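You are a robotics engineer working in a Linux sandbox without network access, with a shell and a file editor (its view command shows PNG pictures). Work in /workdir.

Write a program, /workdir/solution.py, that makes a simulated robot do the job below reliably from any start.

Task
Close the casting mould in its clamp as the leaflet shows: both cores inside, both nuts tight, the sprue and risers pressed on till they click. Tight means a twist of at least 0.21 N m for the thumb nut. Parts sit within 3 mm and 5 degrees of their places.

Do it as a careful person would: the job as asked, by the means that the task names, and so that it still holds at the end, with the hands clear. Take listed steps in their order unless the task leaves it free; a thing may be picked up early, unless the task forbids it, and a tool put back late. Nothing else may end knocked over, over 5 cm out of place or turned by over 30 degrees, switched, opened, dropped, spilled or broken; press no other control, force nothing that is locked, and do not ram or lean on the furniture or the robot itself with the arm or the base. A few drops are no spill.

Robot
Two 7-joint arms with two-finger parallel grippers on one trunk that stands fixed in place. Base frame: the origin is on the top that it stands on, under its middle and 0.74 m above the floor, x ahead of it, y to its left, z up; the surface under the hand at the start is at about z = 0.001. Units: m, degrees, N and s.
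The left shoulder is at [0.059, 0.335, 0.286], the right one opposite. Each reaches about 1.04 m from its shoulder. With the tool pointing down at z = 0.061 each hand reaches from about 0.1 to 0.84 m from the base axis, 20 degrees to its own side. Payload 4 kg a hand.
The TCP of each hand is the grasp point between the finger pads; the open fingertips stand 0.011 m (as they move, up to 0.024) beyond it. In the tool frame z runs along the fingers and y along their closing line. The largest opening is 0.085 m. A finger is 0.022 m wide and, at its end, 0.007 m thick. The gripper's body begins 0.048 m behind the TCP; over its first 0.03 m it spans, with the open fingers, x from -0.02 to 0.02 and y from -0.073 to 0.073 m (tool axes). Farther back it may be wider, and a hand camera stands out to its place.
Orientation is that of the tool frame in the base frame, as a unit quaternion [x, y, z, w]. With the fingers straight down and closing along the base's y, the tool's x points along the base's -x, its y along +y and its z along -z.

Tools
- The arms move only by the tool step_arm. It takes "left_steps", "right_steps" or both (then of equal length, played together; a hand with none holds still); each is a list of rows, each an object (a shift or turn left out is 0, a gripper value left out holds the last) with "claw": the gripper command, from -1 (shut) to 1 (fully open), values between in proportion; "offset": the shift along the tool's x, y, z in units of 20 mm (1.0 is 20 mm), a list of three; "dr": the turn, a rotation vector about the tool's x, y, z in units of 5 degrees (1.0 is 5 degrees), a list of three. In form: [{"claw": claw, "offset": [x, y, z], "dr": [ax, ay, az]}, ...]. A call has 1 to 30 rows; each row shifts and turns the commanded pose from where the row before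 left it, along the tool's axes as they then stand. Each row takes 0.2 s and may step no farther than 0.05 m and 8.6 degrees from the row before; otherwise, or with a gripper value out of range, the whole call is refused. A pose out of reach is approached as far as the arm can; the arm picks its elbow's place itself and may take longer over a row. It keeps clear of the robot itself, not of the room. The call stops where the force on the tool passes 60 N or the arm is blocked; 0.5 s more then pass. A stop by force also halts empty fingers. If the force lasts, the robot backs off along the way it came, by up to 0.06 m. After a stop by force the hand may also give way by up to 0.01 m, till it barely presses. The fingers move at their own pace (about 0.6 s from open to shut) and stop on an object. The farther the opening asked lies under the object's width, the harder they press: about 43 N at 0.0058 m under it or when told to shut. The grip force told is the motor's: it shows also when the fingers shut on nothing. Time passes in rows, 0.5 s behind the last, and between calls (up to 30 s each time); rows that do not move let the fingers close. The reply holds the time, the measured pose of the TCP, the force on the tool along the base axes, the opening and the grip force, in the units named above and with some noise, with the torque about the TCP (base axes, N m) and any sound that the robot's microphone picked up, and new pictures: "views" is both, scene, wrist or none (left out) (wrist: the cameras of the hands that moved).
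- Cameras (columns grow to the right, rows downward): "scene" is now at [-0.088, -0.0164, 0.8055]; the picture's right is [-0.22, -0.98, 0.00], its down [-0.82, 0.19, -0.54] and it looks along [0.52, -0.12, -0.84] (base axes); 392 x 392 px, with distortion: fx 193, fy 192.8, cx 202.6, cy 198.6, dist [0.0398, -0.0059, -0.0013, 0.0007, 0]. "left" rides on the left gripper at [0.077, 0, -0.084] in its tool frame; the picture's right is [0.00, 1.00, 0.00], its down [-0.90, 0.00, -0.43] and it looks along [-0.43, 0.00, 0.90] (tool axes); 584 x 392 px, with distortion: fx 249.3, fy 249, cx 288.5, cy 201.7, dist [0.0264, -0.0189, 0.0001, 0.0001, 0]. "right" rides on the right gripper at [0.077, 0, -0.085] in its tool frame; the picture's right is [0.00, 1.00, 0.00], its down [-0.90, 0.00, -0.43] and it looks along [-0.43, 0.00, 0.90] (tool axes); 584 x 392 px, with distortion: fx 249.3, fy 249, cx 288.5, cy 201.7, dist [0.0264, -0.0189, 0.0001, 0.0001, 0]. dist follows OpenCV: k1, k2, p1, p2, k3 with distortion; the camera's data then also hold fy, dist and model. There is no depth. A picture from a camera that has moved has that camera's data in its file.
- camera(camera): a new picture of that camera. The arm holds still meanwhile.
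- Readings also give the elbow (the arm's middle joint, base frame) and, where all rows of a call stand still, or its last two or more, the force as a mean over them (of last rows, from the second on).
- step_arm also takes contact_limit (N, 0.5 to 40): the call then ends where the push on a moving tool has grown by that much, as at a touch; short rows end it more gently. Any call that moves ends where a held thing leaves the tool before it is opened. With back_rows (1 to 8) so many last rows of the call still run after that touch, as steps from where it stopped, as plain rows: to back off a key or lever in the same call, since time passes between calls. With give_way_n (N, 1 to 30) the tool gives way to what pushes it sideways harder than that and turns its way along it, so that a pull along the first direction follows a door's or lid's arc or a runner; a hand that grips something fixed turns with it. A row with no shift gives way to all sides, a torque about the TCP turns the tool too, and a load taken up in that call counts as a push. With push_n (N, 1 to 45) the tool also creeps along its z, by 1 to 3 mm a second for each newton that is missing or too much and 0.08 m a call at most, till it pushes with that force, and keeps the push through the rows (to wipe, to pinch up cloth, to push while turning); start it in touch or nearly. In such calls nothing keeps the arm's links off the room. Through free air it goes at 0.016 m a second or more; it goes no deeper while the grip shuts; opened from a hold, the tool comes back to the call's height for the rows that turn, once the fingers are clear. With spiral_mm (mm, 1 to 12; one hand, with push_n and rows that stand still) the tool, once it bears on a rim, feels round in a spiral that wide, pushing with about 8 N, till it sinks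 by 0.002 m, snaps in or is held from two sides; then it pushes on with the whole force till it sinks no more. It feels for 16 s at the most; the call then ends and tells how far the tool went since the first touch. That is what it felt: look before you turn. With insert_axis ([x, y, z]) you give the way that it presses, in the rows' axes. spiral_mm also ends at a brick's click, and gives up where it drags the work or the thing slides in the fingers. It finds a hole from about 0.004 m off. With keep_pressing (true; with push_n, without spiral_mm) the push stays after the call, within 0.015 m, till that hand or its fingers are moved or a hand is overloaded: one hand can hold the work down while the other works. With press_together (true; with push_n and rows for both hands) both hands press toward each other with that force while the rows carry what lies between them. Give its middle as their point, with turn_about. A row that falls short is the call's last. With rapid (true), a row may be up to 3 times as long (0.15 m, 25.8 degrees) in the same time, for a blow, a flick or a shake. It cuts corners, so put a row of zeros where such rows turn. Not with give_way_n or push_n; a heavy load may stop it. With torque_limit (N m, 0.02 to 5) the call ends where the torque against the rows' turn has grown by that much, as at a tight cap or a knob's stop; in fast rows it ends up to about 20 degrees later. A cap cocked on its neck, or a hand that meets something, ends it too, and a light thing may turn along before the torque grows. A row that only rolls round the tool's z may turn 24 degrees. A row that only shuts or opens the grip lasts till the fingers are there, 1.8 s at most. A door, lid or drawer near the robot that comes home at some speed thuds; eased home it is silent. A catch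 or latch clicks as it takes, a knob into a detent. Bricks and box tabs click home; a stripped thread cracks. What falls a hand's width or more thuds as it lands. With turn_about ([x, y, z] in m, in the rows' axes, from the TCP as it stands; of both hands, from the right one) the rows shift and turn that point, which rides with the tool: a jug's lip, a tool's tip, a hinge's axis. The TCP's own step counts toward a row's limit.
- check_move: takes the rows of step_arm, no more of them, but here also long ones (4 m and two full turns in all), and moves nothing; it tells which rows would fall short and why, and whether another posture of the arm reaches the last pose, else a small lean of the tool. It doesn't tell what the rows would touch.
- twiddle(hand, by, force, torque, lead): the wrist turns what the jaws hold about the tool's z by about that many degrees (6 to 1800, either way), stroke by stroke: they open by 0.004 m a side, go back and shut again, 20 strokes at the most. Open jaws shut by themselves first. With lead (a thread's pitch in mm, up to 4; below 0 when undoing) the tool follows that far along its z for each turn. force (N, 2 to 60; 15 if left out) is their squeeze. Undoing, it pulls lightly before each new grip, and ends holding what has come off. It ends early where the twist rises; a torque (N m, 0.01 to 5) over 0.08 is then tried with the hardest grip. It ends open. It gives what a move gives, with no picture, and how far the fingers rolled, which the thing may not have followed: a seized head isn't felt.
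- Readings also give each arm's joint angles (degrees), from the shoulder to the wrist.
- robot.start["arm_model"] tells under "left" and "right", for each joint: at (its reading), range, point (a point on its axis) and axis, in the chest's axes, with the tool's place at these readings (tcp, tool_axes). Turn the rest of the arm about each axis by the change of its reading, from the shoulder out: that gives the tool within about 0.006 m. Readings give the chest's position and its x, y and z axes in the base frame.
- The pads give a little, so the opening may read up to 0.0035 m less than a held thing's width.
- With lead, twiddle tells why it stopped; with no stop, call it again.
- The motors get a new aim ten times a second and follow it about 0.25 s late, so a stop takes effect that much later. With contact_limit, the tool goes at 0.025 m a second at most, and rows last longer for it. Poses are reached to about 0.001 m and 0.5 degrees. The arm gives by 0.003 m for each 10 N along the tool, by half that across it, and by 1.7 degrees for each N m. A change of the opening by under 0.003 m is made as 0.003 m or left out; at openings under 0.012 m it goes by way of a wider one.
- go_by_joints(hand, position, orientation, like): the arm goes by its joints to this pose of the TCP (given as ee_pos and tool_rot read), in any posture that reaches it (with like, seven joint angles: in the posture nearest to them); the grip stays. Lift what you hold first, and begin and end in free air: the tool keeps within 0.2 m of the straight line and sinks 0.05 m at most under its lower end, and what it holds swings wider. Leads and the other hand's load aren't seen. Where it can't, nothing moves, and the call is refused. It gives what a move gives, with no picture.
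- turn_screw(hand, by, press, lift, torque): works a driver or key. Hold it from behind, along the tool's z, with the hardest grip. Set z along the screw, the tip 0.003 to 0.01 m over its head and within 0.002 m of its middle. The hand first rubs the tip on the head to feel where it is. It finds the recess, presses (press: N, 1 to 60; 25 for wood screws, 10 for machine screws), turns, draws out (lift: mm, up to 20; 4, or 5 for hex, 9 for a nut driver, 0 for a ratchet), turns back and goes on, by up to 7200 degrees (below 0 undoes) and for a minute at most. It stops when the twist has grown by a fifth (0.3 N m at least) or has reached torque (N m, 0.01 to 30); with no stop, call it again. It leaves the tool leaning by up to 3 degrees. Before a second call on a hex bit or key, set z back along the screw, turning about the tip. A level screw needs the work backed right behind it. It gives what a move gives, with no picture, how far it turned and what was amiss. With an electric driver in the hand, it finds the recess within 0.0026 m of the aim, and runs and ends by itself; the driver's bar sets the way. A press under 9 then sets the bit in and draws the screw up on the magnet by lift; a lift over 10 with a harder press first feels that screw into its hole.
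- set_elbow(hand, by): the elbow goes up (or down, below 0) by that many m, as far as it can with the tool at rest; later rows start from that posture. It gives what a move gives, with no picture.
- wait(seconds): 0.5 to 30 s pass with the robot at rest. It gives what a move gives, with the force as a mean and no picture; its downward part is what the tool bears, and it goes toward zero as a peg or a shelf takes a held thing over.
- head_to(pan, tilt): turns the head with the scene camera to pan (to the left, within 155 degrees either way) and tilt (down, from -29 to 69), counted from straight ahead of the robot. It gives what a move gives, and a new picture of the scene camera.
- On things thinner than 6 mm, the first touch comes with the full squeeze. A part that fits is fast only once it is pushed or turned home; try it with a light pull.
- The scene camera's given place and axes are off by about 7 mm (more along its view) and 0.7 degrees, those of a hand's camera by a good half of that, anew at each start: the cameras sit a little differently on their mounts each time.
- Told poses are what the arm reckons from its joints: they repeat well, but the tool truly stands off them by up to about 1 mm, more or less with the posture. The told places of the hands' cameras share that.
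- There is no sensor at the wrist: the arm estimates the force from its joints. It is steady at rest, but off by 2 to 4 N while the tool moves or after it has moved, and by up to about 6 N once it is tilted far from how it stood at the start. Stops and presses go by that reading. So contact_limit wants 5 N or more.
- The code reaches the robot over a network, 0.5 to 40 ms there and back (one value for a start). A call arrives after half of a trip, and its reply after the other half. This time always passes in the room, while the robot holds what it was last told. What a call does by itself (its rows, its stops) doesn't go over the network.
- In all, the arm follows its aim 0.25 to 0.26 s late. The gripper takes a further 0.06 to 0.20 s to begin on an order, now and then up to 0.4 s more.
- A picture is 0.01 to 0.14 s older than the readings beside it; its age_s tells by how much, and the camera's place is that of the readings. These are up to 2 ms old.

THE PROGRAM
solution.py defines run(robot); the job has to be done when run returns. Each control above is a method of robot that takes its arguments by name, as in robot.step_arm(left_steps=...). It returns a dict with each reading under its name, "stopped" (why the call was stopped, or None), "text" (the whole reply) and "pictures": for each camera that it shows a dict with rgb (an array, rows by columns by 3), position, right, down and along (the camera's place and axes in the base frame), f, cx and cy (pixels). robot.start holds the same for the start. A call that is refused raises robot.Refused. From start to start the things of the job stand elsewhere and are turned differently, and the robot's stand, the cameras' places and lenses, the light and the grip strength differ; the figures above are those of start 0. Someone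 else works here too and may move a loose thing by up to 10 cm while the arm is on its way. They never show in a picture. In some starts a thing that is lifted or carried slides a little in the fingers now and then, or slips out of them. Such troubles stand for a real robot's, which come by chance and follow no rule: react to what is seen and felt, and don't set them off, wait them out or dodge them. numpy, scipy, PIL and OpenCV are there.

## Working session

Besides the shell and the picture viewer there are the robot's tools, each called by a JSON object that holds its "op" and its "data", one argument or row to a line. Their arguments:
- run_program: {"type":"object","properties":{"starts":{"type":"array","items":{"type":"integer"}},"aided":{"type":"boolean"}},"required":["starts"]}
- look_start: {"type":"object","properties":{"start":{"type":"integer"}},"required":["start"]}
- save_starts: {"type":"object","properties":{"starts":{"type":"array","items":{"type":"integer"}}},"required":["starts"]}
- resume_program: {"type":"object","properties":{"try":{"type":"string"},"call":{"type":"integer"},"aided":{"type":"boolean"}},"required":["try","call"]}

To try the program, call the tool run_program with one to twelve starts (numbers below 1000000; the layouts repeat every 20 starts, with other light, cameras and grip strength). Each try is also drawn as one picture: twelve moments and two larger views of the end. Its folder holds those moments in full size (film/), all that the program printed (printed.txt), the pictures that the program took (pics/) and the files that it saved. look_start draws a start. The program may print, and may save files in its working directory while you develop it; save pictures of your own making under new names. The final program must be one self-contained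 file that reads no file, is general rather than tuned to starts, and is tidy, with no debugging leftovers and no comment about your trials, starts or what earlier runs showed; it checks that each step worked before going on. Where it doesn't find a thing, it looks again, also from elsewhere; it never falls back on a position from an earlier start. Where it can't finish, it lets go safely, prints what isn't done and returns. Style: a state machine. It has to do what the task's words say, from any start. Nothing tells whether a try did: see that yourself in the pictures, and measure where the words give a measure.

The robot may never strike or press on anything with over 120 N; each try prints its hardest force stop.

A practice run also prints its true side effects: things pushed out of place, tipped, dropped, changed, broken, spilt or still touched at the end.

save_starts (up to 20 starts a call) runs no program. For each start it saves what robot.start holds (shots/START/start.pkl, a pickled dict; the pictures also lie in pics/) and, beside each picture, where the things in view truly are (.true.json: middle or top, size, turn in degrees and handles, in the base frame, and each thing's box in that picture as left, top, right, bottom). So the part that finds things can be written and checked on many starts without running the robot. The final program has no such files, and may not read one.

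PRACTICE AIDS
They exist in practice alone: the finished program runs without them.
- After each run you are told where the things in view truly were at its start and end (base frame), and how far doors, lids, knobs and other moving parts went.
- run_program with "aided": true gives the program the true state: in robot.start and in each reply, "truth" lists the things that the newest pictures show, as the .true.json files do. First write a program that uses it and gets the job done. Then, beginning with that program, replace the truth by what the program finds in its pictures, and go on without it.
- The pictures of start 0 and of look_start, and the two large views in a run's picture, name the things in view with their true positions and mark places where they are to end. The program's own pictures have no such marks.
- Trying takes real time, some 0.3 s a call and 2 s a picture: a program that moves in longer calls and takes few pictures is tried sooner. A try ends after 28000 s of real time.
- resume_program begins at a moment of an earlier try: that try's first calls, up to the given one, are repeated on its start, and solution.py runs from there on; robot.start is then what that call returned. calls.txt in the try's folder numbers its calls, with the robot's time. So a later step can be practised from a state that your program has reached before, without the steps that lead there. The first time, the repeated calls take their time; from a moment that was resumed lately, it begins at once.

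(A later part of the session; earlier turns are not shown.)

{"op": "run_program", "data": {
  "starts": [57,58,59,60,62,63],
  "aided": true
}}

```text
start 57: the program ran to its end; ended at 794 s after 535 calls; force stops 0; side effects: none; picture: runs/028_start57/film.png
truly, at the start (base frame, m): lower mould half middle [0.16, 0.187, 0.014], turned -177.0 degrees; window core middle [0.408, -0.167, 0.014], turned -64.0 degrees; window core middle [0.26, 0.16, 0.014], turned -59.0 degrees; upper mould half middle [0.171, 0.074, 0.015], turned -48.0 degrees; clamp bar middle [0.17, -0.113, 0.011], turned 72.0 degrees; thumb nut middle [0.446, 0.026, 0.01], turned 149.0 degrees; vent riser middle [0.438, 0.097, 0.009], turned -116.0 degrees; thumb nut middle [0.3, -0.109, 0.01], turned -151.0 degrees; vent riser middle [0.256, 0.05, 0.009], turned 113.0 degrees; pouring sprue middle [0.412, -0.082, 0.017], turned 124.0 degrees; mould leaflet middle [0.594, 0.06, 0.133], turned -90.0 degrees; loft floor middle [0.393, -0.296, 0.019], turned -87.0 degrees; model coal wagon middle [0.368, 0.375, 0.016], turned -94.0 degrees; sluice gate middle [0.298, -0.276, 0.022], turned -94.0 degrees; model railway signal middle [0.443, 0.399, 0.028], turned -90.0 degrees; short stone wall middle [0.228, -0.251, 0.026], turned 0.0 degrees
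truly, at the end (base frame, m): lower mould half middle [0.402, 0.212, 0.014], turned -90.0 degrees; window core middle [0.408, -0.167, 0.014], turned -64.0 degrees; window core middle [0.26, 0.16, 0.014], turned -59.0 degrees; upper mould half middle [0.171, 0.073, 0.015], turned -47.0 degrees; clamp bar middle [0.17, -0.113, 0.011], turned 72.0 degrees; thumb nut middle [0.446, 0.026, 0.01], turned 149.0 degrees; vent riser middle [0.438, 0.097, 0.009], turned -116.0 degrees; thumb nut middle [0.3, -0.109, 0.01], turned -151.0 degrees; vent riser middle [0.256, 0.05, 0.009], turned 113.0 degrees; pouring sprue middle [0.412, -0.082, 0.017], turned 124.0 degrees; model steam engine middle [0.368, 0.475, 0.022], turned -85.0 degrees; scenic mill base middle [0.323, -0.581, 0.027], turned -90.0 degrees; model poplar tree middle [0.333, -0.411, 0.039], turned -85.0 degrees; long brick parapet middle [0.3, 0.42, 0.011], turned -90.0 degrees; millstone middle [0.203, -0.511, 0.008], turned -90.0 degrees; long brick parapet middle [0.258, 0.42, 0.011], turned -89.0 degrees
97 INJECT lower mould half [212. 163.  95.]
97 carry: the lower mould half is not between the fingers
485 choose: no way to take the lower mould half
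503 choose: no way to take the lower mould half
539 choose: no way to take the lower mould half
566 choose: no way to take the lower mould half
594 choose: no way to take the lower mould half
634 choose: no way to take the lower mould half
659 choose: no way to take the lower mould half
685 choose: no way to take the lower mould half
723 choose: no way to take the lower mould half
750 choose: no way to take the lower mould half
775 choose: no way to take the lower mould half
794 Not done: lower mould half not fitted; core not fitted; core not fitted; up

start 58: the program ran to its end; ended at 415 s after 207 calls; force stops 0; side effects: none; picture: runs/028_start58/film.png
truly, at the start (base frame, m): lower mould half middle [0.417, 0.163, 0.014], turned 180.0 degrees; window core middle [0.51, 0.029, 0.014], turned -63.0 degrees; window core middle [0.51, -0.086, 0.014], turned 132.0 degrees; upper mould half middle [0.479, 0.251, 0.016], turned 157.0 degrees; clamp bar middle [0.217, -0.079, 0.011], turned -23.0 degrees; thumb nut middle [0.234, 0.15, 0.01], turned -121.0 degrees; vent riser middle [0.278, 0.081, 0.009], turned -13.0 degrees; thumb nut middle [0.462, 0.026, 0.01], turned 42.0 degrees; vent riser middle [0.516, 0.172, 0.009], turned -125.0 degrees; pouring sprue middle [0.354, -0.157, 0.017], turned 60.0 degrees; model coal wagon middle [0.418, 0.375, 0.016], turned -94.0 degrees; mould leaflet middle [0.642, 0.045, 0.133], turned -90.0 degrees; model railway signal middle [0.493, 0.399, 0.028], turned -90.0 degrees; short stone wall middle [0.278, -0.251, 0.026], turned 0.0 degrees; sluice gate middle [0.348, -0.276, 0.022], turned -94.0 degrees; long brick parapet middle [0.35, 0.42, 0.011], turned -90.0 degrees
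truly, at the end (base frame, m): lower mould half middle [0.398, 0.069, 0.043], turned -120.0 degrees; window core middle [0.51, 0.029, 0.014], turned -63.0 degrees; window core middle [0.51, -0.086, 0.014], turned 132.0 degrees; upper mould half middle [0.479, 0.251, 0.016], turned 157.0 degrees; clamp bar middle [0.217, -0.079, 0.011], turned -23.0 degrees; thumb nut middle [0.234, 0.15, 0.01], turned -121.0 degrees; vent riser middle [0.278, 0.081, 0.009], turned -13.0 degrees; thumb nut middle [0.462, 0.026, 0.01], turned 42.0 degrees; vent riser middle [0.516, 0.172, 0.009], turned -125.0 degrees; pouring sprue middle [0.354, -0.157, 0.017], turned 60.0 degrees; scenic mill base middle [0.373, -0.581, 0.027], turned -90.0 degrees; millstone middle [0.253, -0.511, 0.008], turned -90.0 degrees; model poplar tree middle [0.383, -0.411, 0.039], turned -85.0 degrees; model steam engine middle [0.418, 0.475, 0.022], turned -85.0 degrees; stone window wall middle [0.298, -0.391, 0.026], turned -92.0 degrees; long brick parapet middle [0.308, 0.42, 0.011], turned -89.0 degrees
95 INJECT lower mould half [389.  46.  54.]
95 carry: the lower mould half is not between the fingers
112 choose: no way to take the lower mould half
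138 choose: no way to take the lower mould half
172 choose: no way to take the lower mould half
199 choose: no way to take the lower mould half
224 choose: no way to take the lower mould half
257 choose: no way to take the lower mould half
281 choose: no way to take the lower mould half
308 choose: no way to take the lower mould half
342 choose: no way to take the lower mould half
369 choose: no way to take the lower mould half
396 choose: no way to take the lower mould half
415 Not done: lower mould half not fitted; core not fitted; core not fitted; up

start 59: the program ran to its end; ended at 1804 s after 1178 calls; force stops 0; side effects: none; picture: runs/028_start59/film.png
truly, at the start (base frame, m): lower mould half middle [0.244, 0.133, 0.014], turned -19.0 degrees; window core middle [0.438, 0.195, 0.014], turned 56.0 degrees; upper mould half middle [0.33, 0.251, 0.016], turned -56.0 degrees; clamp bar middle [0.232, -0.085, 0.011], turned -91.0 degrees; thumb nut middle [0.376, -0.105, 0.01], turned 98.0 degrees; vent riser middle [0.269, 0.042, 0.009], turned 60.0 degrees; thumb nut middle [0.368, -0.165, 0.01], turned 0.0 degrees; vent riser middle [0.288, -0.105, 0.009], turned 132.0 degrees; pouring sprue middle [0.483, -0.12, 0.017], turned -15.0 degrees; model coal wagon middle [0.418, 0.375, 0.016], turned -94.0 degrees; mould leaflet middle [0.642, 0.045, 0.133], turned -90.0 degrees; model railway signal middle [0.493, 0.399, 0.028], turned -90.0 degrees; sluice gate middle [0.348, -0.276, 0.022], turned -94.0 degrees; long brick parapet middle [0.35, 0.42, 0.011], turned -90.0 degrees; loft floor middle [0.443, -0.296, 0.019], turned -87.0 degrees; short stone wall middle [0.278, -0.251, 0.026], turned 0.0 degrees
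truly, at the end (base frame, m): lower mould half middle [0.388, 0.045, 0.024], turned 90.0 degrees; upper mould half middle [0.388, 0.045, 0.046], turned -90.0 degrees; clamp bar middle [0.388, 0.045, 0.069], turned -90.0 degrees; thumb nut middle [0.388, 0.103, 0.078], turned 9.0 degrees; vent riser middle [0.388, 0.018, 0.087], turned -142.0 degrees; thumb nut middle [0.388, -0.013, 0.078], turned 30.0 degrees; vent riser middle [0.388, 0.072, 0.087], turned -163.0 degrees; pouring sprue middle [0.388, 0.045, 0.09], turned 119.0 degrees; scenic mill base middle [0.373, -0.581, 0.027], turned -90.0 degrees; model poplar tree middle [0.383, -0.411, 0.039], turned -85.0 degrees; millstone middle [0.253, -0.511, 0.008], turned -90.0 degrees; model steam engine middle [0.418, 0.475, 0.022], turned -85.0 degrees; stone window wall middle [0.298, -0.391, 0.026], turned -92.0 degrees; long brick parapet middle [0.308, 0.42, 0.011], turned -89.0 degrees; stone door wall middle [0.248, -0.391, 0.026], turned -88.0 degrees; viaduct deck middle [0.263, 0.685, 0.013], turned -90.0 degrees
97 INJECT lower mould half [387.  45.  34.]
97 carry: the lower mould half is not between the fingers
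194 INJECT core [388.  58.  46.]
194 carry: the core is not between the fingers
272 carry: the core is not between the fingers
356 INJECT core [389.  33.  94.]
356 carry: the core is not between the fingers
444 insert: the core is not between the fingers
499 INJECT upper mould half [381. 131.  95.]
499 carry: the upper mould half is not between the fingers
686 INJECT clamp bar [295. -25.  98.]
686 carry: the clamp bar is not between the fingers
763 INJECT thumb nut [393.  71.  99.]
763 carry: the thumb nut is not between the fingers
839 carry: the thumb nut is not between the fingers
890 INJECT thumb nut [491. 132.  64.]
890 carry: the thumb nut is not between the fingers
956 choose: no way to take the thumb nut
1403 INJECT sprue [272. -66.  34.]
1403 carry: the sprue is not between the fingers
1505 INJECT riser [253. -88.  18.]
1505 carry: the riser is not between the fingers
1630 INJECT riser [ 374. -129.   65.]
1630 carry: the riser is not between the fingers
1705 carry: the left arm fell short of its goal (stopped in row 8 (left hand): t
1804 The mould is closed.

start 60: the program ran to its end; ended at 1028 s after 557 calls; force stops 1, the hardest at 60 N; side effects: none; picture: runs/028_start60/film.png
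truly, at the start (base frame, m): lower mould half middle [0.232, 0.109, 0.014], turned -102.0 degrees; window core middle [0.329, 0.09, 0.014], turned -66.0 degrees; window core middle [0.284, -0.008, 0.014], turned -108.0 degrees; upper mould half middle [0.375, 0.165, 0.016], turned 159.0 degrees; clamp bar middle [0.216, -0.109, 0.011], turned 13.0 degrees; thumb nut middle [0.235, -0.205, 0.01], turned 119.0 degrees; thumb nut middle [0.433, -0.127, 0.01], turned -89.0 degrees; vent riser middle [0.419, -0.052, 0.009], turned 176.0 degrees; pouring sprue middle [0.382, -0.233, 0.017], turned -103.0 degrees; mould leaflet middle [0.592, -0.005, 0.133], turned -90.0 degrees; model coal wagon middle [0.368, 0.325, 0.016], turned -94.0 degrees; model railway signal middle [0.443, 0.349, 0.028], turned -90.0 degrees; loft floor middle [0.393, -0.346, 0.019], turned -87.0 degrees; long brick parapet middle [0.3, 0.37, 0.011], turned -90.0 degrees; sluice gate middle [0.298, -0.326, 0.022], turned -94.0 degrees; model steam engine middle [0.368, 0.425, 0.022], turned -85.0 degrees
truly, at the end (base frame, m): lower mould half middle [0.338, -0.005, 0.024], turned -90.0 degrees; window core middle [0.338, -0.016, 0.036], turned 0.0 degrees; window core middle [0.338, 0.007, 0.036], turned 0.0 degrees; upper mould half middle [0.338, -0.005, 0.046], turned -90.0 degrees; clamp bar middle [0.276, -0.008, 0.011], turned 87.0 degrees; thumb nut middle [0.235, -0.205, 0.01], turned 119.0 degrees; thumb nut middle [0.433, -0.127, 0.01], turned -89.0 degrees; vent riser middle [0.419, -0.052, 0.009], turned 176.0 degrees; pouring sprue middle [0.382, -0.233, 0.017], turned -103.0 degrees; model poplar tree middle [0.333, -0.461, 0.039], turned -85.0 degrees; stone window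 wall middle [0.248, -0.441, 0.026], turned -92.0 degrees; scenic mill base middle [0.323, -0.631, 0.027], turned -90.0 degrees; scenic river base middle [0.343, 0.635, 0.01], turned -90.0 degrees; model steam engine middle [0.368, 0.425, 0.022], turned -85.0 degrees; millstone middle [0.203, -0.561, 0.008], turned -90.0 degrees; stone door wall middle [0.198, -0.441, 0.026], turned -88.0 degrees
100 INJECT lower mould half [338.  -6.  34.]
100 carry: the lower mould half is not between the fingers
165 INJECT core [338.   6.  46.]
165 carry: the core is not between the fingers
220 carry: the right arm fell short of its goal (None)
248 insert: the core did not go into its seat
353 INJECT core [195. -43.  18.]
353 carry: the core is not between the fingers
489 INJECT upper mould half [346.  14.  96.]
489 carry: the upper mould half is not between the fingers
545 choose: no way to take the upper mould half
696 INJECT clamp bar [339.  -5. 100.]
696 carry: the clamp bar is not between the fingers
712 choose: no way to take the clamp bar
738 choose: no way to take the clamp bar
774 choose: no way to take the clamp bar
800 choose: no way to take the clamp bar
826 choose: no way to take the clamp bar
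859 choose: no way to take the clamp bar
887 choose: no way to take the clamp bar
914 choose: no way to take the clamp bar
951 choose: no way to take the clamp bar
980 choose: no way to take the clamp bar
1008 choose: no way to take the clamp bar
1028 Not done: clamp bar not fitted; thumb nut not fitted; thumb nut not fitted;

start 62: the program ran to its end; ended at 430 s after 206 calls; force stops 0; side effects: none; picture: runs/028_start62/film.png
truly, at the start (base frame, m): lower mould half middle [0.177, 0.153, 0.014], turned 145.0 degrees; window core middle [0.389, 0.003, 0.014], turned 31.0 degrees; window core middle [0.262, 0.137, 0.014], turned -111.0 degrees; upper mould half middle [0.374, 0.16, 0.016], turned -79.0 degrees; clamp bar middle [0.22, -0.177, 0.011], turned 159.0 degrees; thumb nut middle [0.366, -0.173, 0.01], turned -128.0 degrees; vent riser middle [0.278, -0.084, 0.009], turned -77.0 degrees; thumb nut middle [0.455, -0.157, 0.01], turned -153.0 degrees; vent riser middle [0.44, -0.065, 0.009], turned 2.0 degrees; pouring sprue middle [0.225, -0.031, 0.017], turned -21.0 degrees; mould leaflet middle [0.596, -0.009, 0.133], turned -91.0 degrees; model coal wagon middle [0.368, 0.325, 0.016], turned -94.0 degrees; short stone wall middle [0.228, -0.301, 0.026], turned 0.0 degrees; sluice gate middle [0.298, -0.326, 0.022], turned -94.0 degrees; loft floor middle [0.393, -0.346, 0.019], turned -87.0 degrees; model railway signal middle [0.443, 0.349, 0.028], turned -90.0 degrees
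truly, at the end (base frame, m): lower mould half middle [0.246, -0.059, 0.029], turned -118.0 degrees; window core middle [0.389, 0.003, 0.014], turned 31.0 degrees; window core middle [0.262, 0.137, 0.014], turned -111.0 degrees; upper mould half middle [0.374, 0.16, 0.016], turned -79.0 degrees; clamp bar middle [0.22, -0.177, 0.011], turned 159.0 degrees; thumb nut middle [0.366, -0.173, 0.01], turned -128.0 degrees; vent riser middle [0.281, -0.084, 0.009], turned 2.0 degrees; thumb nut middle [0.455, -0.157, 0.01], turned -153.0 degrees; vent riser middle [0.44, -0.065, 0.009], turned 2.0 degrees; pouring sprue middle [0.213, -0.062, 0.016], turned -103.0 degrees; model poplar tree middle [0.333, -0.461, 0.039], turned -85.0 degrees; stone window wall middle [0.248, -0.441, 0.026], turned -92.0 degrees; scenic mill base middle [0.323, -0.631, 0.027], turned -90.0 degrees; scenic river base middle [0.343, 0.635, 0.01], turned -90.0 degrees; model steam engine middle [0.368, 0.425, 0.022], turned -85.0 degrees; millstone middle [0.203, -0.561, 0.008], turned -90.0 degrees
96 INJECT lower mould half [324.  18.  95.]
96 carry: the lower mould half is not between the fingers
113 choose: no way to take the lower mould half
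142 choose: no way to take the lower mould half
177 choose: no way to take the lower mould half
204 choose: no way to take the lower mould half
229 choose: no way to take the lower mould half
262 choose: no way to take the lower mould half
290 choose: no way to take the lower mould half
318 choose: no way to take the lower mould half
354 choose: no way to take the lower mould half
382 choose: no way to take the lower mould half
409 choose: no way to take the lower mould half
430 Not done: lower mould half not fitted; core not fitted; core not fitted; up

start 63: the program ran to its end; ended at 1921 s after 1197 calls; force stops 0; side effects: none; picture: runs/028_start63/film.png
truly, at the start (base frame, m): lower mould half middle [0.233, 0.102, 0.014], turned 128.0 degrees; window core middle [0.235, 0.246, 0.012], turned -36.0 degrees; window core middle [0.422, -0.043, 0.014], turned -68.0 degrees; upper mould half middle [0.399, 0.151, 0.016], turned 28.0 degrees; clamp bar middle [0.246, -0.13, 0.011], turned -101.0 degrees; thumb nut middle [0.165, -0.22, 0.01], turned 99.0 degrees; vent riser middle [0.325, -0.141, 0.009], turned -24.0 degrees; thumb nut middle [0.263, 0.02, 0.01], turned -71.0 degrees; vent riser middle [0.306, 0.088, 0.009], turned 173.0 degrees; pouring sprue middle [0.381, -0.149, 0.017], turned -98.0 degrees; mould leaflet middle [0.592, -0.005, 0.133], turned -90.0 degrees; model coal wagon middle [0.368, 0.325, 0.016], turned -94.0 degrees; model railway signal middle [0.443, 0.349, 0.028], turned -90.0 degrees; sluice gate middle [0.298, -0.326, 0.022], turned -94.0 degrees; loft floor middle [0.393, -0.346, 0.019], turned -87.0 degrees; short stone wall middle [0.228, -0.301, 0.026], turned 0.0 degrees
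truly, at the end (base frame, m): lower mould half middle [0.338, -0.005, 0.024], turned 90.0 degrees; upper mould half middle [0.338, -0.005, 0.046], turned -90.0 degrees; clamp bar middle [0.338, -0.005, 0.069], turned -90.0 degrees; thumb nut middle [0.338, 0.053, 0.078], turned 36.0 degrees; vent riser middle [0.337, 0.022, 0.087], turned -23.0 degrees; thumb nut middle [0.338, -0.063, 0.078], turned -62.0 degrees; vent riser middle [0.338, -0.032, 0.087], turned -67.0 degrees; pouring sprue middle [0.338, -0.005, 0.09], turned -42.0 degrees; model poplar tree middle [0.333, -0.461, 0.039], turned -85.0 degrees; stone window wall middle [0.248, -0.441, 0.026], turned -92.0 degrees; scenic river base middle [0.343, 0.635, 0.01], turned -90.0 degrees; scenic mill base middle [0.323, -0.631, 0.027], turned -90.0 degrees; model steam engine middle [0.368, 0.425, 0.022], turned -85.0 degrees; millstone middle [0.203, -0.561, 0.008], turned -90.0 degrees; viaduct deck middle [0.213, 0.635, 0.013], turned -90.0 degrees; stone door wall middle [0.198, -0.441, 0.026], turned -88.0 degrees
96 INJECT lower mould half [321.  19.  95.]
96 carry: the lower mould half is not between the fingers
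284 INJECT core [338.   7.  45.]
284 carry: the core is not between the fingers
386 INJECT core [338. -17.  47.]
386 carry: the core is not between the fingers
421 grasp: the core is not between the fingers
456 grasp: the core is not between the fingers
609 INJECT upper mould half [393. 120.  95.]
609 carry: the upper mould half is not between the fingers
676 insert: the upper mould half did not go into its seat
720 INJECT clamp bar [337.  -4. 100.]
720 carry: the clamp bar is not between the fingers
816 INJECT thumb nut [339.  54.  99.]
816 carry: the thumb nut is not between the fingers
940 INJECT thumb nut [339. -62.  99.]
940 carry: the thumb nut is not between the fingers
1522 INJECT sprue [272. 158.  18.]
1522 carry: the sprue is not between the fingers
1650 INJECT riser [373.  91.  66.]
1650 carry: the riser is not between the fingers
1797 INJECT riser [365.  31. 130.]
1797 carry: the riser is not between the fingers
1921 The mould is closed.
```

```bash
cd /workdir; ls; ls dev; wc -l dev/s*.py; ls runs 2>/dev/null | tail; cat dev/build.sh
```

```text
a.png
b.png
bak
dev
dev_old
m1.png
m2.png
pics
runs
shots
solution.py
start0
tab.py
ba.py
ba_left.pkl
ba_right.pkl
build.sh
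col.py
ed.py
lib.py
lib0.py
lib1.py
meas.py
meas2.py
mont.py
s10_geom.py
s20_parts.py
s30_view.py
s35_find.py
s40_terrain.py
s50_arm.py
s60_plan.py
s70_job.py
show.py
st012.pkl
tany.py
tfind.py
theld.py
them.py
tmap.py
tplan.py
treg.py
tslide.py
x_base.py
x_data.py
x_debug.py
x_nut.py
x_phys.py
x_tip.py
x_torque.py
  162 dev/s10_geom.py
  127 dev/s20_parts.py
  122 dev/s30_view.py
  379 dev/s35_find.py
   47 dev/s40_terrain.py
  165 dev/s50_arm.py
  268 dev/s60_plan.py
  586 dev/s70_job.py
   28 dev/show.py
 1884 total
027_start53
027_start54
027_start55
027_start56
028_start57
028_start58
028_start59
028_start60
028_start62
028_start63
#!/bin/bash
# usage: build.sh final | dev [state.pkl]
cd /workdir/dev
cat s[0-9]*.py > ../solution.py
if [ "$1" != final ]; then cat x_debug.py >> ../solution.py; [ -n "$2" ] && echo "RESUME = '$2'" >> ../solution.py; fi
cd ..; python3 -c "import solution" && wc -l solution.py
```

```bash
cd /workdir; cat dev/s70_job.py
```

```text
# ---------------------------------------------------------------- the job

@dataclass
class Step:
    """A step of the leaflet. Lengths are in mm."""
    part: Part
    base: int          # the earlier step whose part carries it; 0 is the clamp
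    seat: tuple        # its foot in that part's frame
    entry: float       # how far over the seat it first meets something
    proud: float = 0   # how far over the seat it stops until it is screwed or pressed home
    clicks: bool = False

    def seat_on(self, base):
        return base.pose @ frame(np.array(self.seat) * MM)

    @property
    def rise(self):
        """How far over the seat it is when this step is done, in m."""
        return 0 if self.clicks else self.proud * MM


STEPS = [
    None,
    Step(LOWER, 0, (0, 0, 10), 6),
    Step(CORE, 1, (12, 0, 12), 6),
    Step(CORE, 1, (-12, 0, 12), 6),
    Step(UPPER, 1, (0, 0, 19.5), 12),
    Step(BAR, 0, (0, 0, 58), 23.3),
    Step(NUT, 0, (58, 0, 68), 13.3, 8),
    Step(NUT, 0, (-58, 0, 68), 13.3, 8),
    Step(SPRUE, 5, (0, 0, 10), 8, 1, True),
    Step(RISER, 5, (27, 0, 10), 7, 1, True),
    Step(RISER, 5, (-27, 0, 10), 7, 1, True),
]
PITCH = 1.25 * MM
TIGHT = (0.35, 0.5)  # N m at which a stroke stops, the more the firmer the grip; 0.21 is asked
MAX_TROUBLES = 12    # at one step
MAX_PLANS = 20       # at one step


class Job:
    """The state machine. Each state is a method that returns the next state.

    prepare -> find_clamp -> calibrate -> next_step
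    next_step -> survey, or run_down -> tighten -> next_step, or finish
    survey -> examine -> choose -> approach -> grasp -> carry
    carry -> set_down -> examine      (a part that first has to be moved or stood up)
    carry -> align -> insert -> release -> check or press -> accept -> next_step
    Any trouble leads to recover -> inspect, and too much of it at one step to give_up -> retire.
    """

    def __init__(self, robot):
        self.robot = robot
        readings = dict(robot.start)
        self.arms = [Arm(robot, readings, name) for name in ("left", "right")]
        self.bench = None
        self.target = None      # the loose thing being worked on
        self.move = None        # what is to be done with it
        self.views = []         # close views of it
        self.held = None        # its pose in the tool frame while it is held
        self.unclear = None     # the place of a mishap or a doubtful sighting, until it has been inspected
        self.doubted = []       # places where what the survey saw could not be found or taken
        self.calibrated = self.nuts_tight = False
        self.troubles = self.plans = 0

    def run(self):
        state = self.prepare
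        while state:
            try:
                state = state()
            except (Trouble, self.robot.Refused) as trouble:
                self.troubles += 1
                print(f"{state.__name__}: {trouble}")
                if state in (self.give_up, self.retire):
                    state = self.retire if state == self.give_up else None
                else:
                    state = self.recover if self.troubles < MAX_TROUBLES else self.give_up
        self.report()

    # ------------------------------------------------------------ helpers

    @property
    def step(self):
        return STEPS[len(self.bench.built)]

    @property
    def seat(self):
        return self.step.seat_on(self.bench.built[self.step.base])

    def step_done(self):
        self.bench.update()
        self.troubles, self.plans, self.doubted = 0, 0, []
        self.target = self.unclear = None
        return self.next_step

    def doubts(self, thing):
        return sum(np.linalg.norm(thing.middle - place) < 0.02 for place in self.doubted)

    def moves(self, thing):
        return self.bench.plan(thing, self.seat if thing.part is self.step.part else None, self.arm)

    def travel(self, goal):
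        load = None if self.held is None else apply(self.held, self.target.part.shape.skin)
        self.arm.move(self.bench.route(self.arm, self.arm.pose, goal, self.arm.read("opening"), load))

    def use(self, arm):
        """Work with this arm from now on; the other one waits out of its way."""
        if arm is not self.arm:
            self.travel(self.arm.rest)
            self.arm = arm

    def look_from(self, poses_for, first):
        """Take a picture from the first pose that an arm can reach; None if there is none."""
        self.bench.update()
        for arm in sorted(self.arms, key=lambda arm: arm is not first):
            for pose in [pose for pose in poses_for(arm) if arm.strain(pose) < np.inf][:4]:
                self.use(arm)
                way = self.bench.route(arm, arm.pose, pose, arm.read("opening"))
                if arm.can_move(way):
                    arm.move(way, tolerance=0.05)
                    arm.grip(WIDE)
                    return arm.look()
        return None

    def gripping(self):
        """Whether the jaws are pressing on something as wide as the part."""
        missing = self.move.width - self.arm.read("opening")
        return -3.5 * MM < missing < 4.5 * MM and self.arm.read("finger_force") > 5

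    def check_grip(self):
        if not self.gripping():
            raise Trouble(f"the {self.target.part.name} is not between the fingers")

    def squeezed(self):
        """The held part as it looks between the jaws."""
        part = self.target.part
        if part.soft and self.move.width < part.width + 2 * MM:
            return replace(part, shape=part.shape.narrowed(self.arm.read("opening") / part.width))
        return part

    def watch_held(self):
        """Look whether the part has slid in the fingers."""
        self.check_grip()
        view = self.arm.look()
        down = -unit(view.tool[2, :3] + (self.target.pose @ self.move.grasp)[2, :3])
        self.held = follow_slide(view, self.squeezed(), self.held, down, bodies(self.bench.built))
        return view

    def height_over_seat(self):
        return (self.arm.pose @ self.held)[2, 3] - self.seat[2, 3]

    def let_go(self):
        self.arm.grip(self.move.width + 9 * MM)
        self.held = None

    def put_back(self):
        """Carry the held part back to where it was taken, to take it afresh."""
        self.move = replace(self.move, goal=self.target.pose, into_seat=False)
        return self.carry

    # ------------------------------------------------------------ states: getting one's bearings

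    def prepare(self):
        for arm in self.arms:
            arm.grip(WIDE)
            arm.go_home()
        return self.find_clamp

    def find_clamp(self):
        """Look for the clamp and the mat round it; after each failure from another place."""
        x, y = [(0.33, 0), (0.33, 0), (0.3, 0.15), (0.3, -0.15), (0.4, 0.1), (0.4, -0.1)][self.troubles % 6]
        arm = self.arm = self.arms[self.troubles % 2]
        arm.move([tool_pose([x, y, 0.33], 180)])
        view = arm.look(mat=(x, y))
        found = search([view], CLAMP, grid(x - 0.18, x + 0.18, y - 0.3, y + 0.3, 4 * MM))
        found = distinct(found + [refine([view], thing, (3, 5, 1, 3), reaches=(6, 4, 2, 1.5)) for thing in found])
        if not found or found[0].score < 0.4 - 0.02 * self.troubles:
            raise Trouble("the clamp is not to be seen")
        clamp = frame([*found[0].pose[:2, 3], TABLE], heading(found[0].pose))
        arm.move([tool_pose(clamp[:3, 3] + [-0.02, 0, 0.32], 180)])
        edges = find_mat(arm.look(mat=clamp[:2, 3]), Bench.square(clamp))
        if edges is None:
            raise Trouble("the mat is not to be seen")
        self.bench = Bench(self.arms, clamp, edges)
        return self.calibrate

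    def calibrate(self):
        """Measure each hand's camera on the bare clamp, and the clamp with it."""
        clamp, first = self.bench.built[0].pose, self.arm
        for arm in sorted(self.arms, key=lambda arm: arm is not first):
            self.use(arm)
            views = []
            for twist, height in ((50, 0.15), (135, 0.12), (225, 0.15), (310, 0.12))[::-arm.side]:
                self.travel(arm.above(clamp[:3, 3] + UP * height, twist) @ frame([-0.02, 0, 0]))
                views.append(arm.look(mat=None if views or arm is first else clamp[:2, 3]))
            mount, seen, support = fit_mount(views, clamp)
            if support < 0.6:
                raise Trouble(f"the {arm.name} camera's pictures of the clamp do not agree")
            clamp = seen if arm is first else clamp
            arm.mount, arm.offset = mount, arm.offset + clamp[:3, 3] - seen[:3, 3]
        self.bench, self.calibrated = Bench(self.arms, clamp, self.bench.edges), True
        return self.step_done()

    def next_step(self):
        built = self.bench.built
        if not self.nuts_tight and sum(thing.part is NUT for thing in built) == 2:
            return self.run_down
        if len(built) == len(STEPS):
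            return self.finish
        return self.survey if self.unclear is None else self.inspect

    def survey(self):
        """Find the loose parts, looking from further places until the next one shows."""
        bench, wanted, found, self.target = self.bench, self.step.part, [], None
        needed = [step.part for step in STEPS[len(bench.built):]]
        vantages = [(-0.02, 0, 0.32, 180), (-0.04, 0.16, 0.22, 180), (-0.04, -0.16, 0.22, 180),
                    (0.03, 0.16, 0.22, 90), (0.03, -0.16, 0.22, 270), (-0.1, 0, 0.22, 180),
                    (0, 0.3, 0.25, 180), (0, -0.3, 0.25, 180)]
        for number, (x, y, z, yaw) in enumerate(vantages):
            poses = [tool_pose(apply(bench.centre, [x, y, z]), yaw + turn) for turn in (0, 30, -30)]
            view = self.look_from(lambda arm: poses,
                                  min(self.arms, key=lambda arm: arm.strain(poses[0]) + 40 * (arm is not self.arm)))
            if view is None:
                continue
            for part, places in product(dict.fromkeys(needed), bench.zones(0.16 if number > 2 else 0.05)):
                for thing in search([view], part, places, bodies(bench.built)):
                    thing.score -= bench.unlikely(thing) + 0.12 * self.doubts(thing)
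                    found.append(thing)
            found = distinct(found)
            bench.loose = [thing for thing in found if thing.score > 0.25]
            choices = [thing for thing in bench.loose if self.hemmed_in(thing)]
            choices += [thing for thing in found if thing.part is wanted and thing.score > 0.5 - 0.08 * number]
            if choices:
                self.target = choices[0]
                return self.examine
        raise Trouble(f"no {wanted.name} is to be seen")

    def hemmed_in(self, thing):
        """Whether a later part lies so near the clamp that it should be moved before the mould is in the way."""
        built = self.bench.built[:1]
        near = np.abs(apply(inv(built[0].pose), thing.middle)[:2]) < [0.13, 0.09]
        if thing.part is self.step.part or thing.score < 0.5 or self.doubts(thing) or not near.all():
            return False
        *earlier, last = STEPS[1:max(n for n in range(1, len(STEPS)) if STEPS[n].part is thing.part) + 1]
        for step in earlier:
            built.append(Thing(step.part, step.seat_on(built[step.base])))
        later = copy(self.bench)
        later.built, later.loose = built, [thing]
        then = next((move.cost for move in later.plan(thing, last.seat_on(built[last.base]), self.arm)), np.inf)
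        return then > 280 and any(move.cost < then - 40 for move in self.moves(thing))

    def examine(self):
        """Make sure of the thing from close by, from the side on which it is likely to be taken."""
        bench, seen = self.bench, self.target
        move = next(self.moves(seen), None)
        arm = move.arm if move else min(self.arms, key=lambda arm: arm.strain(arm.above(seen.middle)))
        twist = (arm.polar(seen.pose @ move.grasp)[2] if move else 180) + 100 * self.doubts(seen)
        view = self.look_from(lambda arm: bench.vantages(arm, seen, twist), arm)
        found = bench.confirm(view, seen) if view else []
        if not found:
            self.doubted.append(seen.middle)
            self.unclear = seen.middle
            return self.inspect
        self.target, self.views = min(found, key=lambda thing: np.linalg.norm(thing.middle - seen.middle)), [view]
        bench.loose = [self.target] + [thing for thing in bench.loose if thing is not seen and self.borne_out(thing)]
        return self.choose

    def inspect(self):
        """Look all round an unclear place: the part may be in its seat, on the mould or propped up."""
        bench, step, place = self.bench, self.step, self.unclear
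        part = self.target.part if self.target else step.part
        bench.loose = [thing for thing in bench.loose if thing is not self.target and thing.score > 0.5]
        self.unclear, self.views, covers = None, [], bodies(bench.built + bench.loose)
        for twist in (70, 180, 290):
            view = self.look_from(lambda arm: [arm.above([*place[:2], 0.15], twist + turn) @ frame([-0.03, 0, 0])
                                               for turn in (0, 30, -30)], self.arm)
            self.views += [view] if view else []
        if len(self.views) < 2:
            return self.survey
        seated = Thing(step.part, shifted(self.seat, UP * step.rise))
        found = bench.locate(self.views, part, place) + [seen_at(self.views, seated, covers)] * (part is step.part)
        found = [thing for thing in found if thing.score > 0.3 and thing.support > 0.65 - 0.03 * self.troubles]
        if not found:
            return self.survey
        self.target = max(found, key=lambda thing: thing.score + 0.05 * sits(thing, seated) + 0.1 * thing.aloft)
        if part is step.part and not step.clicks and sits(self.target, seated):
            return self.accept
        bench.loose.append(self.target)
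        return self.choose

    def borne_out(self, thing):
        """Whether a sighting still stands after the close look at the target."""
        view, covers = self.views[0], bodies(self.bench.built + [self.target])
        if len(distinct([thing, self.target])) < 2:
            return False
        if thing.score > 0.5 or view.shows(thing.corners, covers).mean() < 0.5:
            return True
        return refine([view], thing, (3, 0.7, 0.3, 8), covers, (8, 4, 2, 1.5)).score > 0.15

    def choose(self):
        """Pick the best move that its arm can carry out."""
        self.plans += 1
        for move in self.moves(self.target) if self.plans < MAX_PLANS else ():
            self.use(move.arm)
            if self.bench.feasible(self.target, move):
                self.move = move
                return self.approach
        self.doubted.append(self.target.middle)
        raise Trouble(f"no way to take the {self.target.part.name}")

    # ------------------------------------------------------------ states: taking and carrying

    def approach(self):
        """Bring the open fingers over the thing and look whether it is still there."""
        bench, move, thing = self.bench, self.move, self.target
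        bench.update()
        self.arm.grip(move.opening)
        tool = thing.pose @ move.grasp
        rise = thing.corners[:, 2].max() + 0.01 - apply(tool, fingers(move.opening).skin)[:, 2].min()
        self.travel(shifted(tool, UP * rise))
        self.views.append(self.arm.look())
        best = max((seen_again(self.views, way, bodies(bench.built + bench.loose, thing))
                    for way in thing.ways_up[:1 if thing.lying else 2]),
                   key=lambda seen: seen.score + 0.05 * (seen.upright == thing.upright))
        if best.support < SURE:
            raise Trouble(f"the {thing.part.name} is no longer where it was")
        if abs(thing.altitude) < 3 * MM < abs(best.altitude):
            raise Trouble(f"the {thing.part.name} does not lie as it seemed to")
        before, thing.pose = thing.corners, best.pose
        if np.linalg.norm(thing.corners - before, axis=1).max() > 3 * MM:
            return self.choose
        self.arm.settle(shifted(thing.pose @ move.grasp, UP * rise), tolerance=0.7 * MM, tries=2)
        return self.grasp

    def grasp(self):
        """Close the fingers on the thing and see how it sits in them while its height is still known."""
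        arm, thing, grasp = self.arm, self.target, self.move.grasp
        depth = (thing.pose @ grasp)[2, 3]
        arm.lift(depth - arm.pose[2, 3], 5 * MM, contact_limit=9)
        if arm.pose[2, 3] > depth + 2 * MM:
            raise Trouble(f"the fingers met something on the way down to the {thing.part.name}")
        arm.grip(0)
        self.check_grip()
        self.bench.loose.remove(thing)
        self.bench.update()
        off = apply(inv(arm.pose), thing.middle) - apply(inv(thing.pose @ grasp), thing.middle)
        self.held = fit_held(arm.look(), self.squeezed(), shifted(inv(grasp), off * [1, 0, 1]),
                             [1, 0.7, 0.15, 0.15, 0.15, 0.3], bodies(self.bench.built + self.bench.loose))
        return self.carry

    def carry(self):
        self.arm.lift(0.015)
        self.check_grip()
        clearance = 0.012 + (self.step.entry * MM if self.move.into_seat else 0.004)
        self.travel(shifted(self.move.goal @ inv(self.held), UP * clearance))
        return self.align if self.move.into_seat else self.set_down

    def set_down(self):
        """Put the thing on the table at the goal of its move."""
        self.watch_held()
        arm, thing = self.arm, Thing(self.target.part, self.move.goal)
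        tool = thing.pose @ inv(self.held)
        arm.settle(shifted(tool, UP * 0.012), tolerance=1.5 * MM, tries=2)
        spare = apply(tool, fingers(self.move.width).skin)[:, 2].min() - TABLE - 0.5 * MM
        arm.lift(tool[2, 3] - min(spare, MM) - arm.pose[2, 3], 3 * MM, contact_limit=7)
        self.let_go()
        self.target = thing
        self.bench.loose.append(thing)
        return self.examine if thing.part is self.step.part and self.unclear is None else self.next_step

    # ------------------------------------------------------------ states: fitting a part

    def align(self):
        """Line the part up over its seat, going by a picture that shows them both."""
        built, step = self.bench.built, self.step
        view = self.watch_held()
        if np.linalg.norm(turn_between(self.held, inv(self.move.grasp))) > 5:
            return self.put_back()
        base = built[step.base]
        base = refine([view], base, (0.4, 0.1, 0.02, 0.4), bodies(built, base) + [(step.part.shape, view.tool @ self.held)])
        goal = step.seat_on(base) @ inv(self.seat) @ self.move.goal
        self.arm.settle(shifted(goal @ inv(self.held), UP * (step.entry + 3) * MM), self.held[:3, 3])
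        return self.insert

    def insert(self):
        """Lower the part into its seat; if it stops short, push it, and then feel for the way in."""
        def too_high():
            return self.height_over_seat() > proud + 1.5 * MM

        arm, proud = self.arm, self.step.proud * MM
        arm.clicked = False
        arm.lift(proud - 4 * MM - self.height_over_seat(), 2 * MM, contact_limit=6)
        for feel in ({}, {"spiral_mm": 3}):
            if too_high():
                arm.play([{}] * 3, push_n=10, **feel)
                self.watch_held()
        aside = np.linalg.norm((arm.pose @ self.held - self.seat)[:2, 3])
        if too_high() or aside > 3.5 * MM or not self.gripping():
            raise Trouble(f"the {self.step.part.name} did not go into its seat")
        return self.release

    def release(self):
        arm, step = self.arm, self.step
        self.let_go()
        self.target = Thing(step.part, shifted(self.move.goal, UP * step.rise))
        top = self.seat[2, 3] + step.part.height + step.proud * MM
        arm.lift(top + 0.012 - arm.pose[2, 3] + fingertip(step.part.width), 0.01)
        if step.clicks:
            return self.accept if arm.clicked else self.press
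        return self.check

    def press(self):
        """Press on the part's top with the fingertips, ever harder and then rocking it, until it clicks."""
        arm, part = self.arm, self.step.part
        opening = 14 * MM if part is SPRUE else 0
        aside = 0.1 * (self.seat - self.bench.built[self.step.base].pose)[:3, 3] * [1, 1, 0]
        top = arm.pose
        top[:3, 3] = self.seat[:3, 3] + aside + UP * (part.height + fingertip(opening))
        arm.grip(opening)
        arm.settle(shifted(top, UP * 8 * MM), tolerance=0.6 * MM, tries=2)
        arm.lift(-10 * MM, 2 * MM, contact_limit=6)
        touch = arm.pose
        pushes = [(force, 0) for force in (10, 15, 20, 25, 30, 35, 40, 45, 45)]
        pushes += [(45, aim) for aim in circle(2.4 * MM, sides=6)]
        for force, aim in pushes if touch[2, 3] < top[2, 3] + 3 * MM else ():
            if not arm.clicked:
                back = aim - apply(inv(touch), arm.pose[:3, 3])[:2]
                arm.play([{"offset": [*(back / 0.02).tolist(), 0]}, {}, {}], push_n=force)
        arm.lift(0.02, 0.01)
        if not arm.clicked:
            raise Trouble(f"the {part.name} did not click")
        return self.accept

    def check(self):
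        seen = seen_at([self.arm.look()], self.target, bodies(self.bench.built))
        if seen.support < 0.75 or not sits(seen, self.target):
            raise Trouble(f"the {self.step.part.name} is not seen to be in its seat")
        return self.accept

    def accept(self):
        self.bench.built.append(Thing(self.step.part, shifted(self.seat, UP * self.step.rise)))
        return self.step_done()

    # ------------------------------------------------------------ states: the nuts

    @property
    def nuts(self):
        return [thing for thing in self.bench.built if thing.part is NUT]

    def over_nut(self, nut):
        """The tool at the nut, wound back for a stroke."""
        return self.arm.above(nut.pose[:3, 3] + UP * (NUT.tips + MM + fingertip(NUT.width)), 315)

    def reach_nut(self, nut):
        self.bench.update()
        self.travel(shifted(self.over_nut(nut), UP * 0.02))
        self.arm.grip(NUT.width + 9 * MM)
        self.arm.settle(shifted(self.over_nut(nut), UP * 0.015), tolerance=0.5 * MM, tries=2)
        self.arm.lift(-0.015, 5 * MM, contact_limit=9)

    def nut_height(self, nut):
        """The nut's height as a picture tells it: good for a difference, less so in itself."""
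        view, covers = self.arm.look(), bodies(self.bench.built, nut)
        tries = [refine([view], Thing(NUT, nut.pose @ frame(yaw=yaw)), (0.3, 3, 0.05, 10), covers, (5, 3, 2, 1.5))
                 for yaw in (0, 10, 20)]
        best = max(tries, key=lambda thing: thing.support)
        if best.support < SURE:
            raise Trouble("a nut is not where it should be")
        return best.pose[2, 3]

    def turn_nut(self, nut, angle, squeeze, speed):
        """One stroke from where the fingers are. Tells how far it went and whether the twist stopped it."""
        arm = self.arm
        arm.grip(NUT.width - squeeze)
        if not NUT.width - 3 * MM < arm.read("opening") < NUT.width + 2.5 * MM:
            raise Trouble("the fingers missed the nut")
        twist, count = arm.polar(arm.pose)[2], int(angle / speed) + 1
        row = {"dr": [0, 0, angle / count / 5], "offset": [0, 0, PITCH * angle / count / 360 / 0.02]}
        limit = float(np.clip(0.0105 * arm.read("finger_force"), *TIGHT))
        stopped = arm.play([row] * count, torque_limit=limit)["stopped"]
        turned = twist - arm.polar(arm.pose)[2]
        arm.grip(NUT.width + 9 * MM)
        nut.pose[2, 3] = max(nut.pose[2, 3] - PITCH * turned / 360, STEPS[6].seat_on(self.bench.built[0])[2, 3])
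        return turned, "torque" in str(stopped)

    def wind_back(self, nut):
        back = 315 - self.arm.polar(self.arm.pose)[2]
        count = int(abs(back) / 23) + 1
        self.arm.play([{"dr": [0, 0, -back / count / 5]}] * count)
        self.arm.settle(self.over_nut(nut), tolerance=0.6 * MM, tries=2)

    def run_down(self):
        """Spin both nuts down to just over the bar, so that neither levers it up."""
        level = STEPS[6].seat_on(self.bench.built[0])[2, 3] + 1.1 * MM
        self.use(min(self.arms, key=lambda arm: max(arm.strain(arm.above(nut.middle)) for nut in self.nuts)
                     + 10 * (arm is not self.arm)))
        for nut in self.nuts[::-1]:
            if nut.pose[2, 3] < level + 0.1 * MM:
                continue
            self.reach_nut(nut)
            reckoned, seen = nut.pose[2, 3], self.nut_height(nut)
            for _ in range(10):
                angle = min(270, 45 * round((nut.pose[2, 3] - level) / PITCH * 8))
                if angle > 0:
                    self.turn_nut(nut, angle, 3 * MM, 23)
                    self.wind_back(nut)
            sunk = seen - self.nut_height(nut)
            self.arm.lift(0.025)
            if sunk < reckoned - nut.pose[2, 3] - 2 * MM:
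                nut.pose[2, 3] = reckoned - sunk
                raise Trouble("a nut did not follow its thread all the way")
        return self.tighten

    def tighten(self):
        """Turn the nuts by turns until each stands the twist again and again without giving."""
        firm = 0
        for turn in range(30):
            nut = self.nuts[turn % 2]
            self.reach_nut(nut)
            turned, stopped = self.turn_nut(nut, 135, NUT.width, 10)
            again = 0
            if stopped:
                again, stopped = self.turn_nut(nut, 60, NUT.width, 5)
            self.arm.lift(0.025)
            firm = firm + 1 if stopped and again < 30 else 0
            if firm >= 3 and turned < 55:
                for nut in self.nuts:
                    nut.pose[2, 3] = STEPS[6].seat_on(self.bench.built[0])[2, 3]
                self.nuts_tight = True
                return self.step_done()
        raise Trouble("the nuts do not come tight")

    # ------------------------------------------------------------ states: trouble and the end

    def recover(self):
        """Try again with what is still held or put it back; else get clear for a fresh look."""
        arm = self.arm
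        if not self.calibrated:
            return self.prepare
        if self.held is None:
            self.unclear = (self.target or self.bench.built[0]).middle
        else:
            self.unclear = apply(arm.pose @ self.held, UP * self.target.part.height / 2)
            if self.gripping():
                if self.move.into_seat:
                    arm.lift(max(0, self.step.entry * MM - self.height_over_seat()))
                return self.carry if self.move.into_seat and self.troubles % 3 else self.put_back()
        self.held = None
        self.get_clear()
        if self.troubles % 3 == 0:
            arm.go_home()
        return self.next_step

    def get_clear(self):
        self.arm.grip(self.arm.read("opening") + 8 * MM)
        self.arm.lift(max(0.04, 0.15 - self.arm.pose[2, 3]))

    def finish(self):
        self.travel(self.arm.rest)
        return None

    def give_up(self):
        """Bring what is held back to where it was taken."""
        if self.held is not None:
            self.travel(shifted(self.target.pose @ inv(self.held), UP * 0.015))
        return self.retire

    def retire(self):
        """Put down what is held and take the hand away."""
        if self.held is not None:
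            self.arm.lift(-Thing(self.target.part, self.arm.pose @ self.held).altitude, 4 * MM, contact_limit=7)
        self.get_clear()
        self.arm.go_home()
        return None

    def report(self):
        done = len(self.bench.built) if self.bench else 1
        missing = [f"{step.part.name} not fitted" for step in STEPS[done:]] + ["nuts not tight"] * (not self.nuts_tight)
        print("Not done: " + "; ".join(missing) if missing else "The mould is closed.")


def run(robot):
    Job(robot).run()
```

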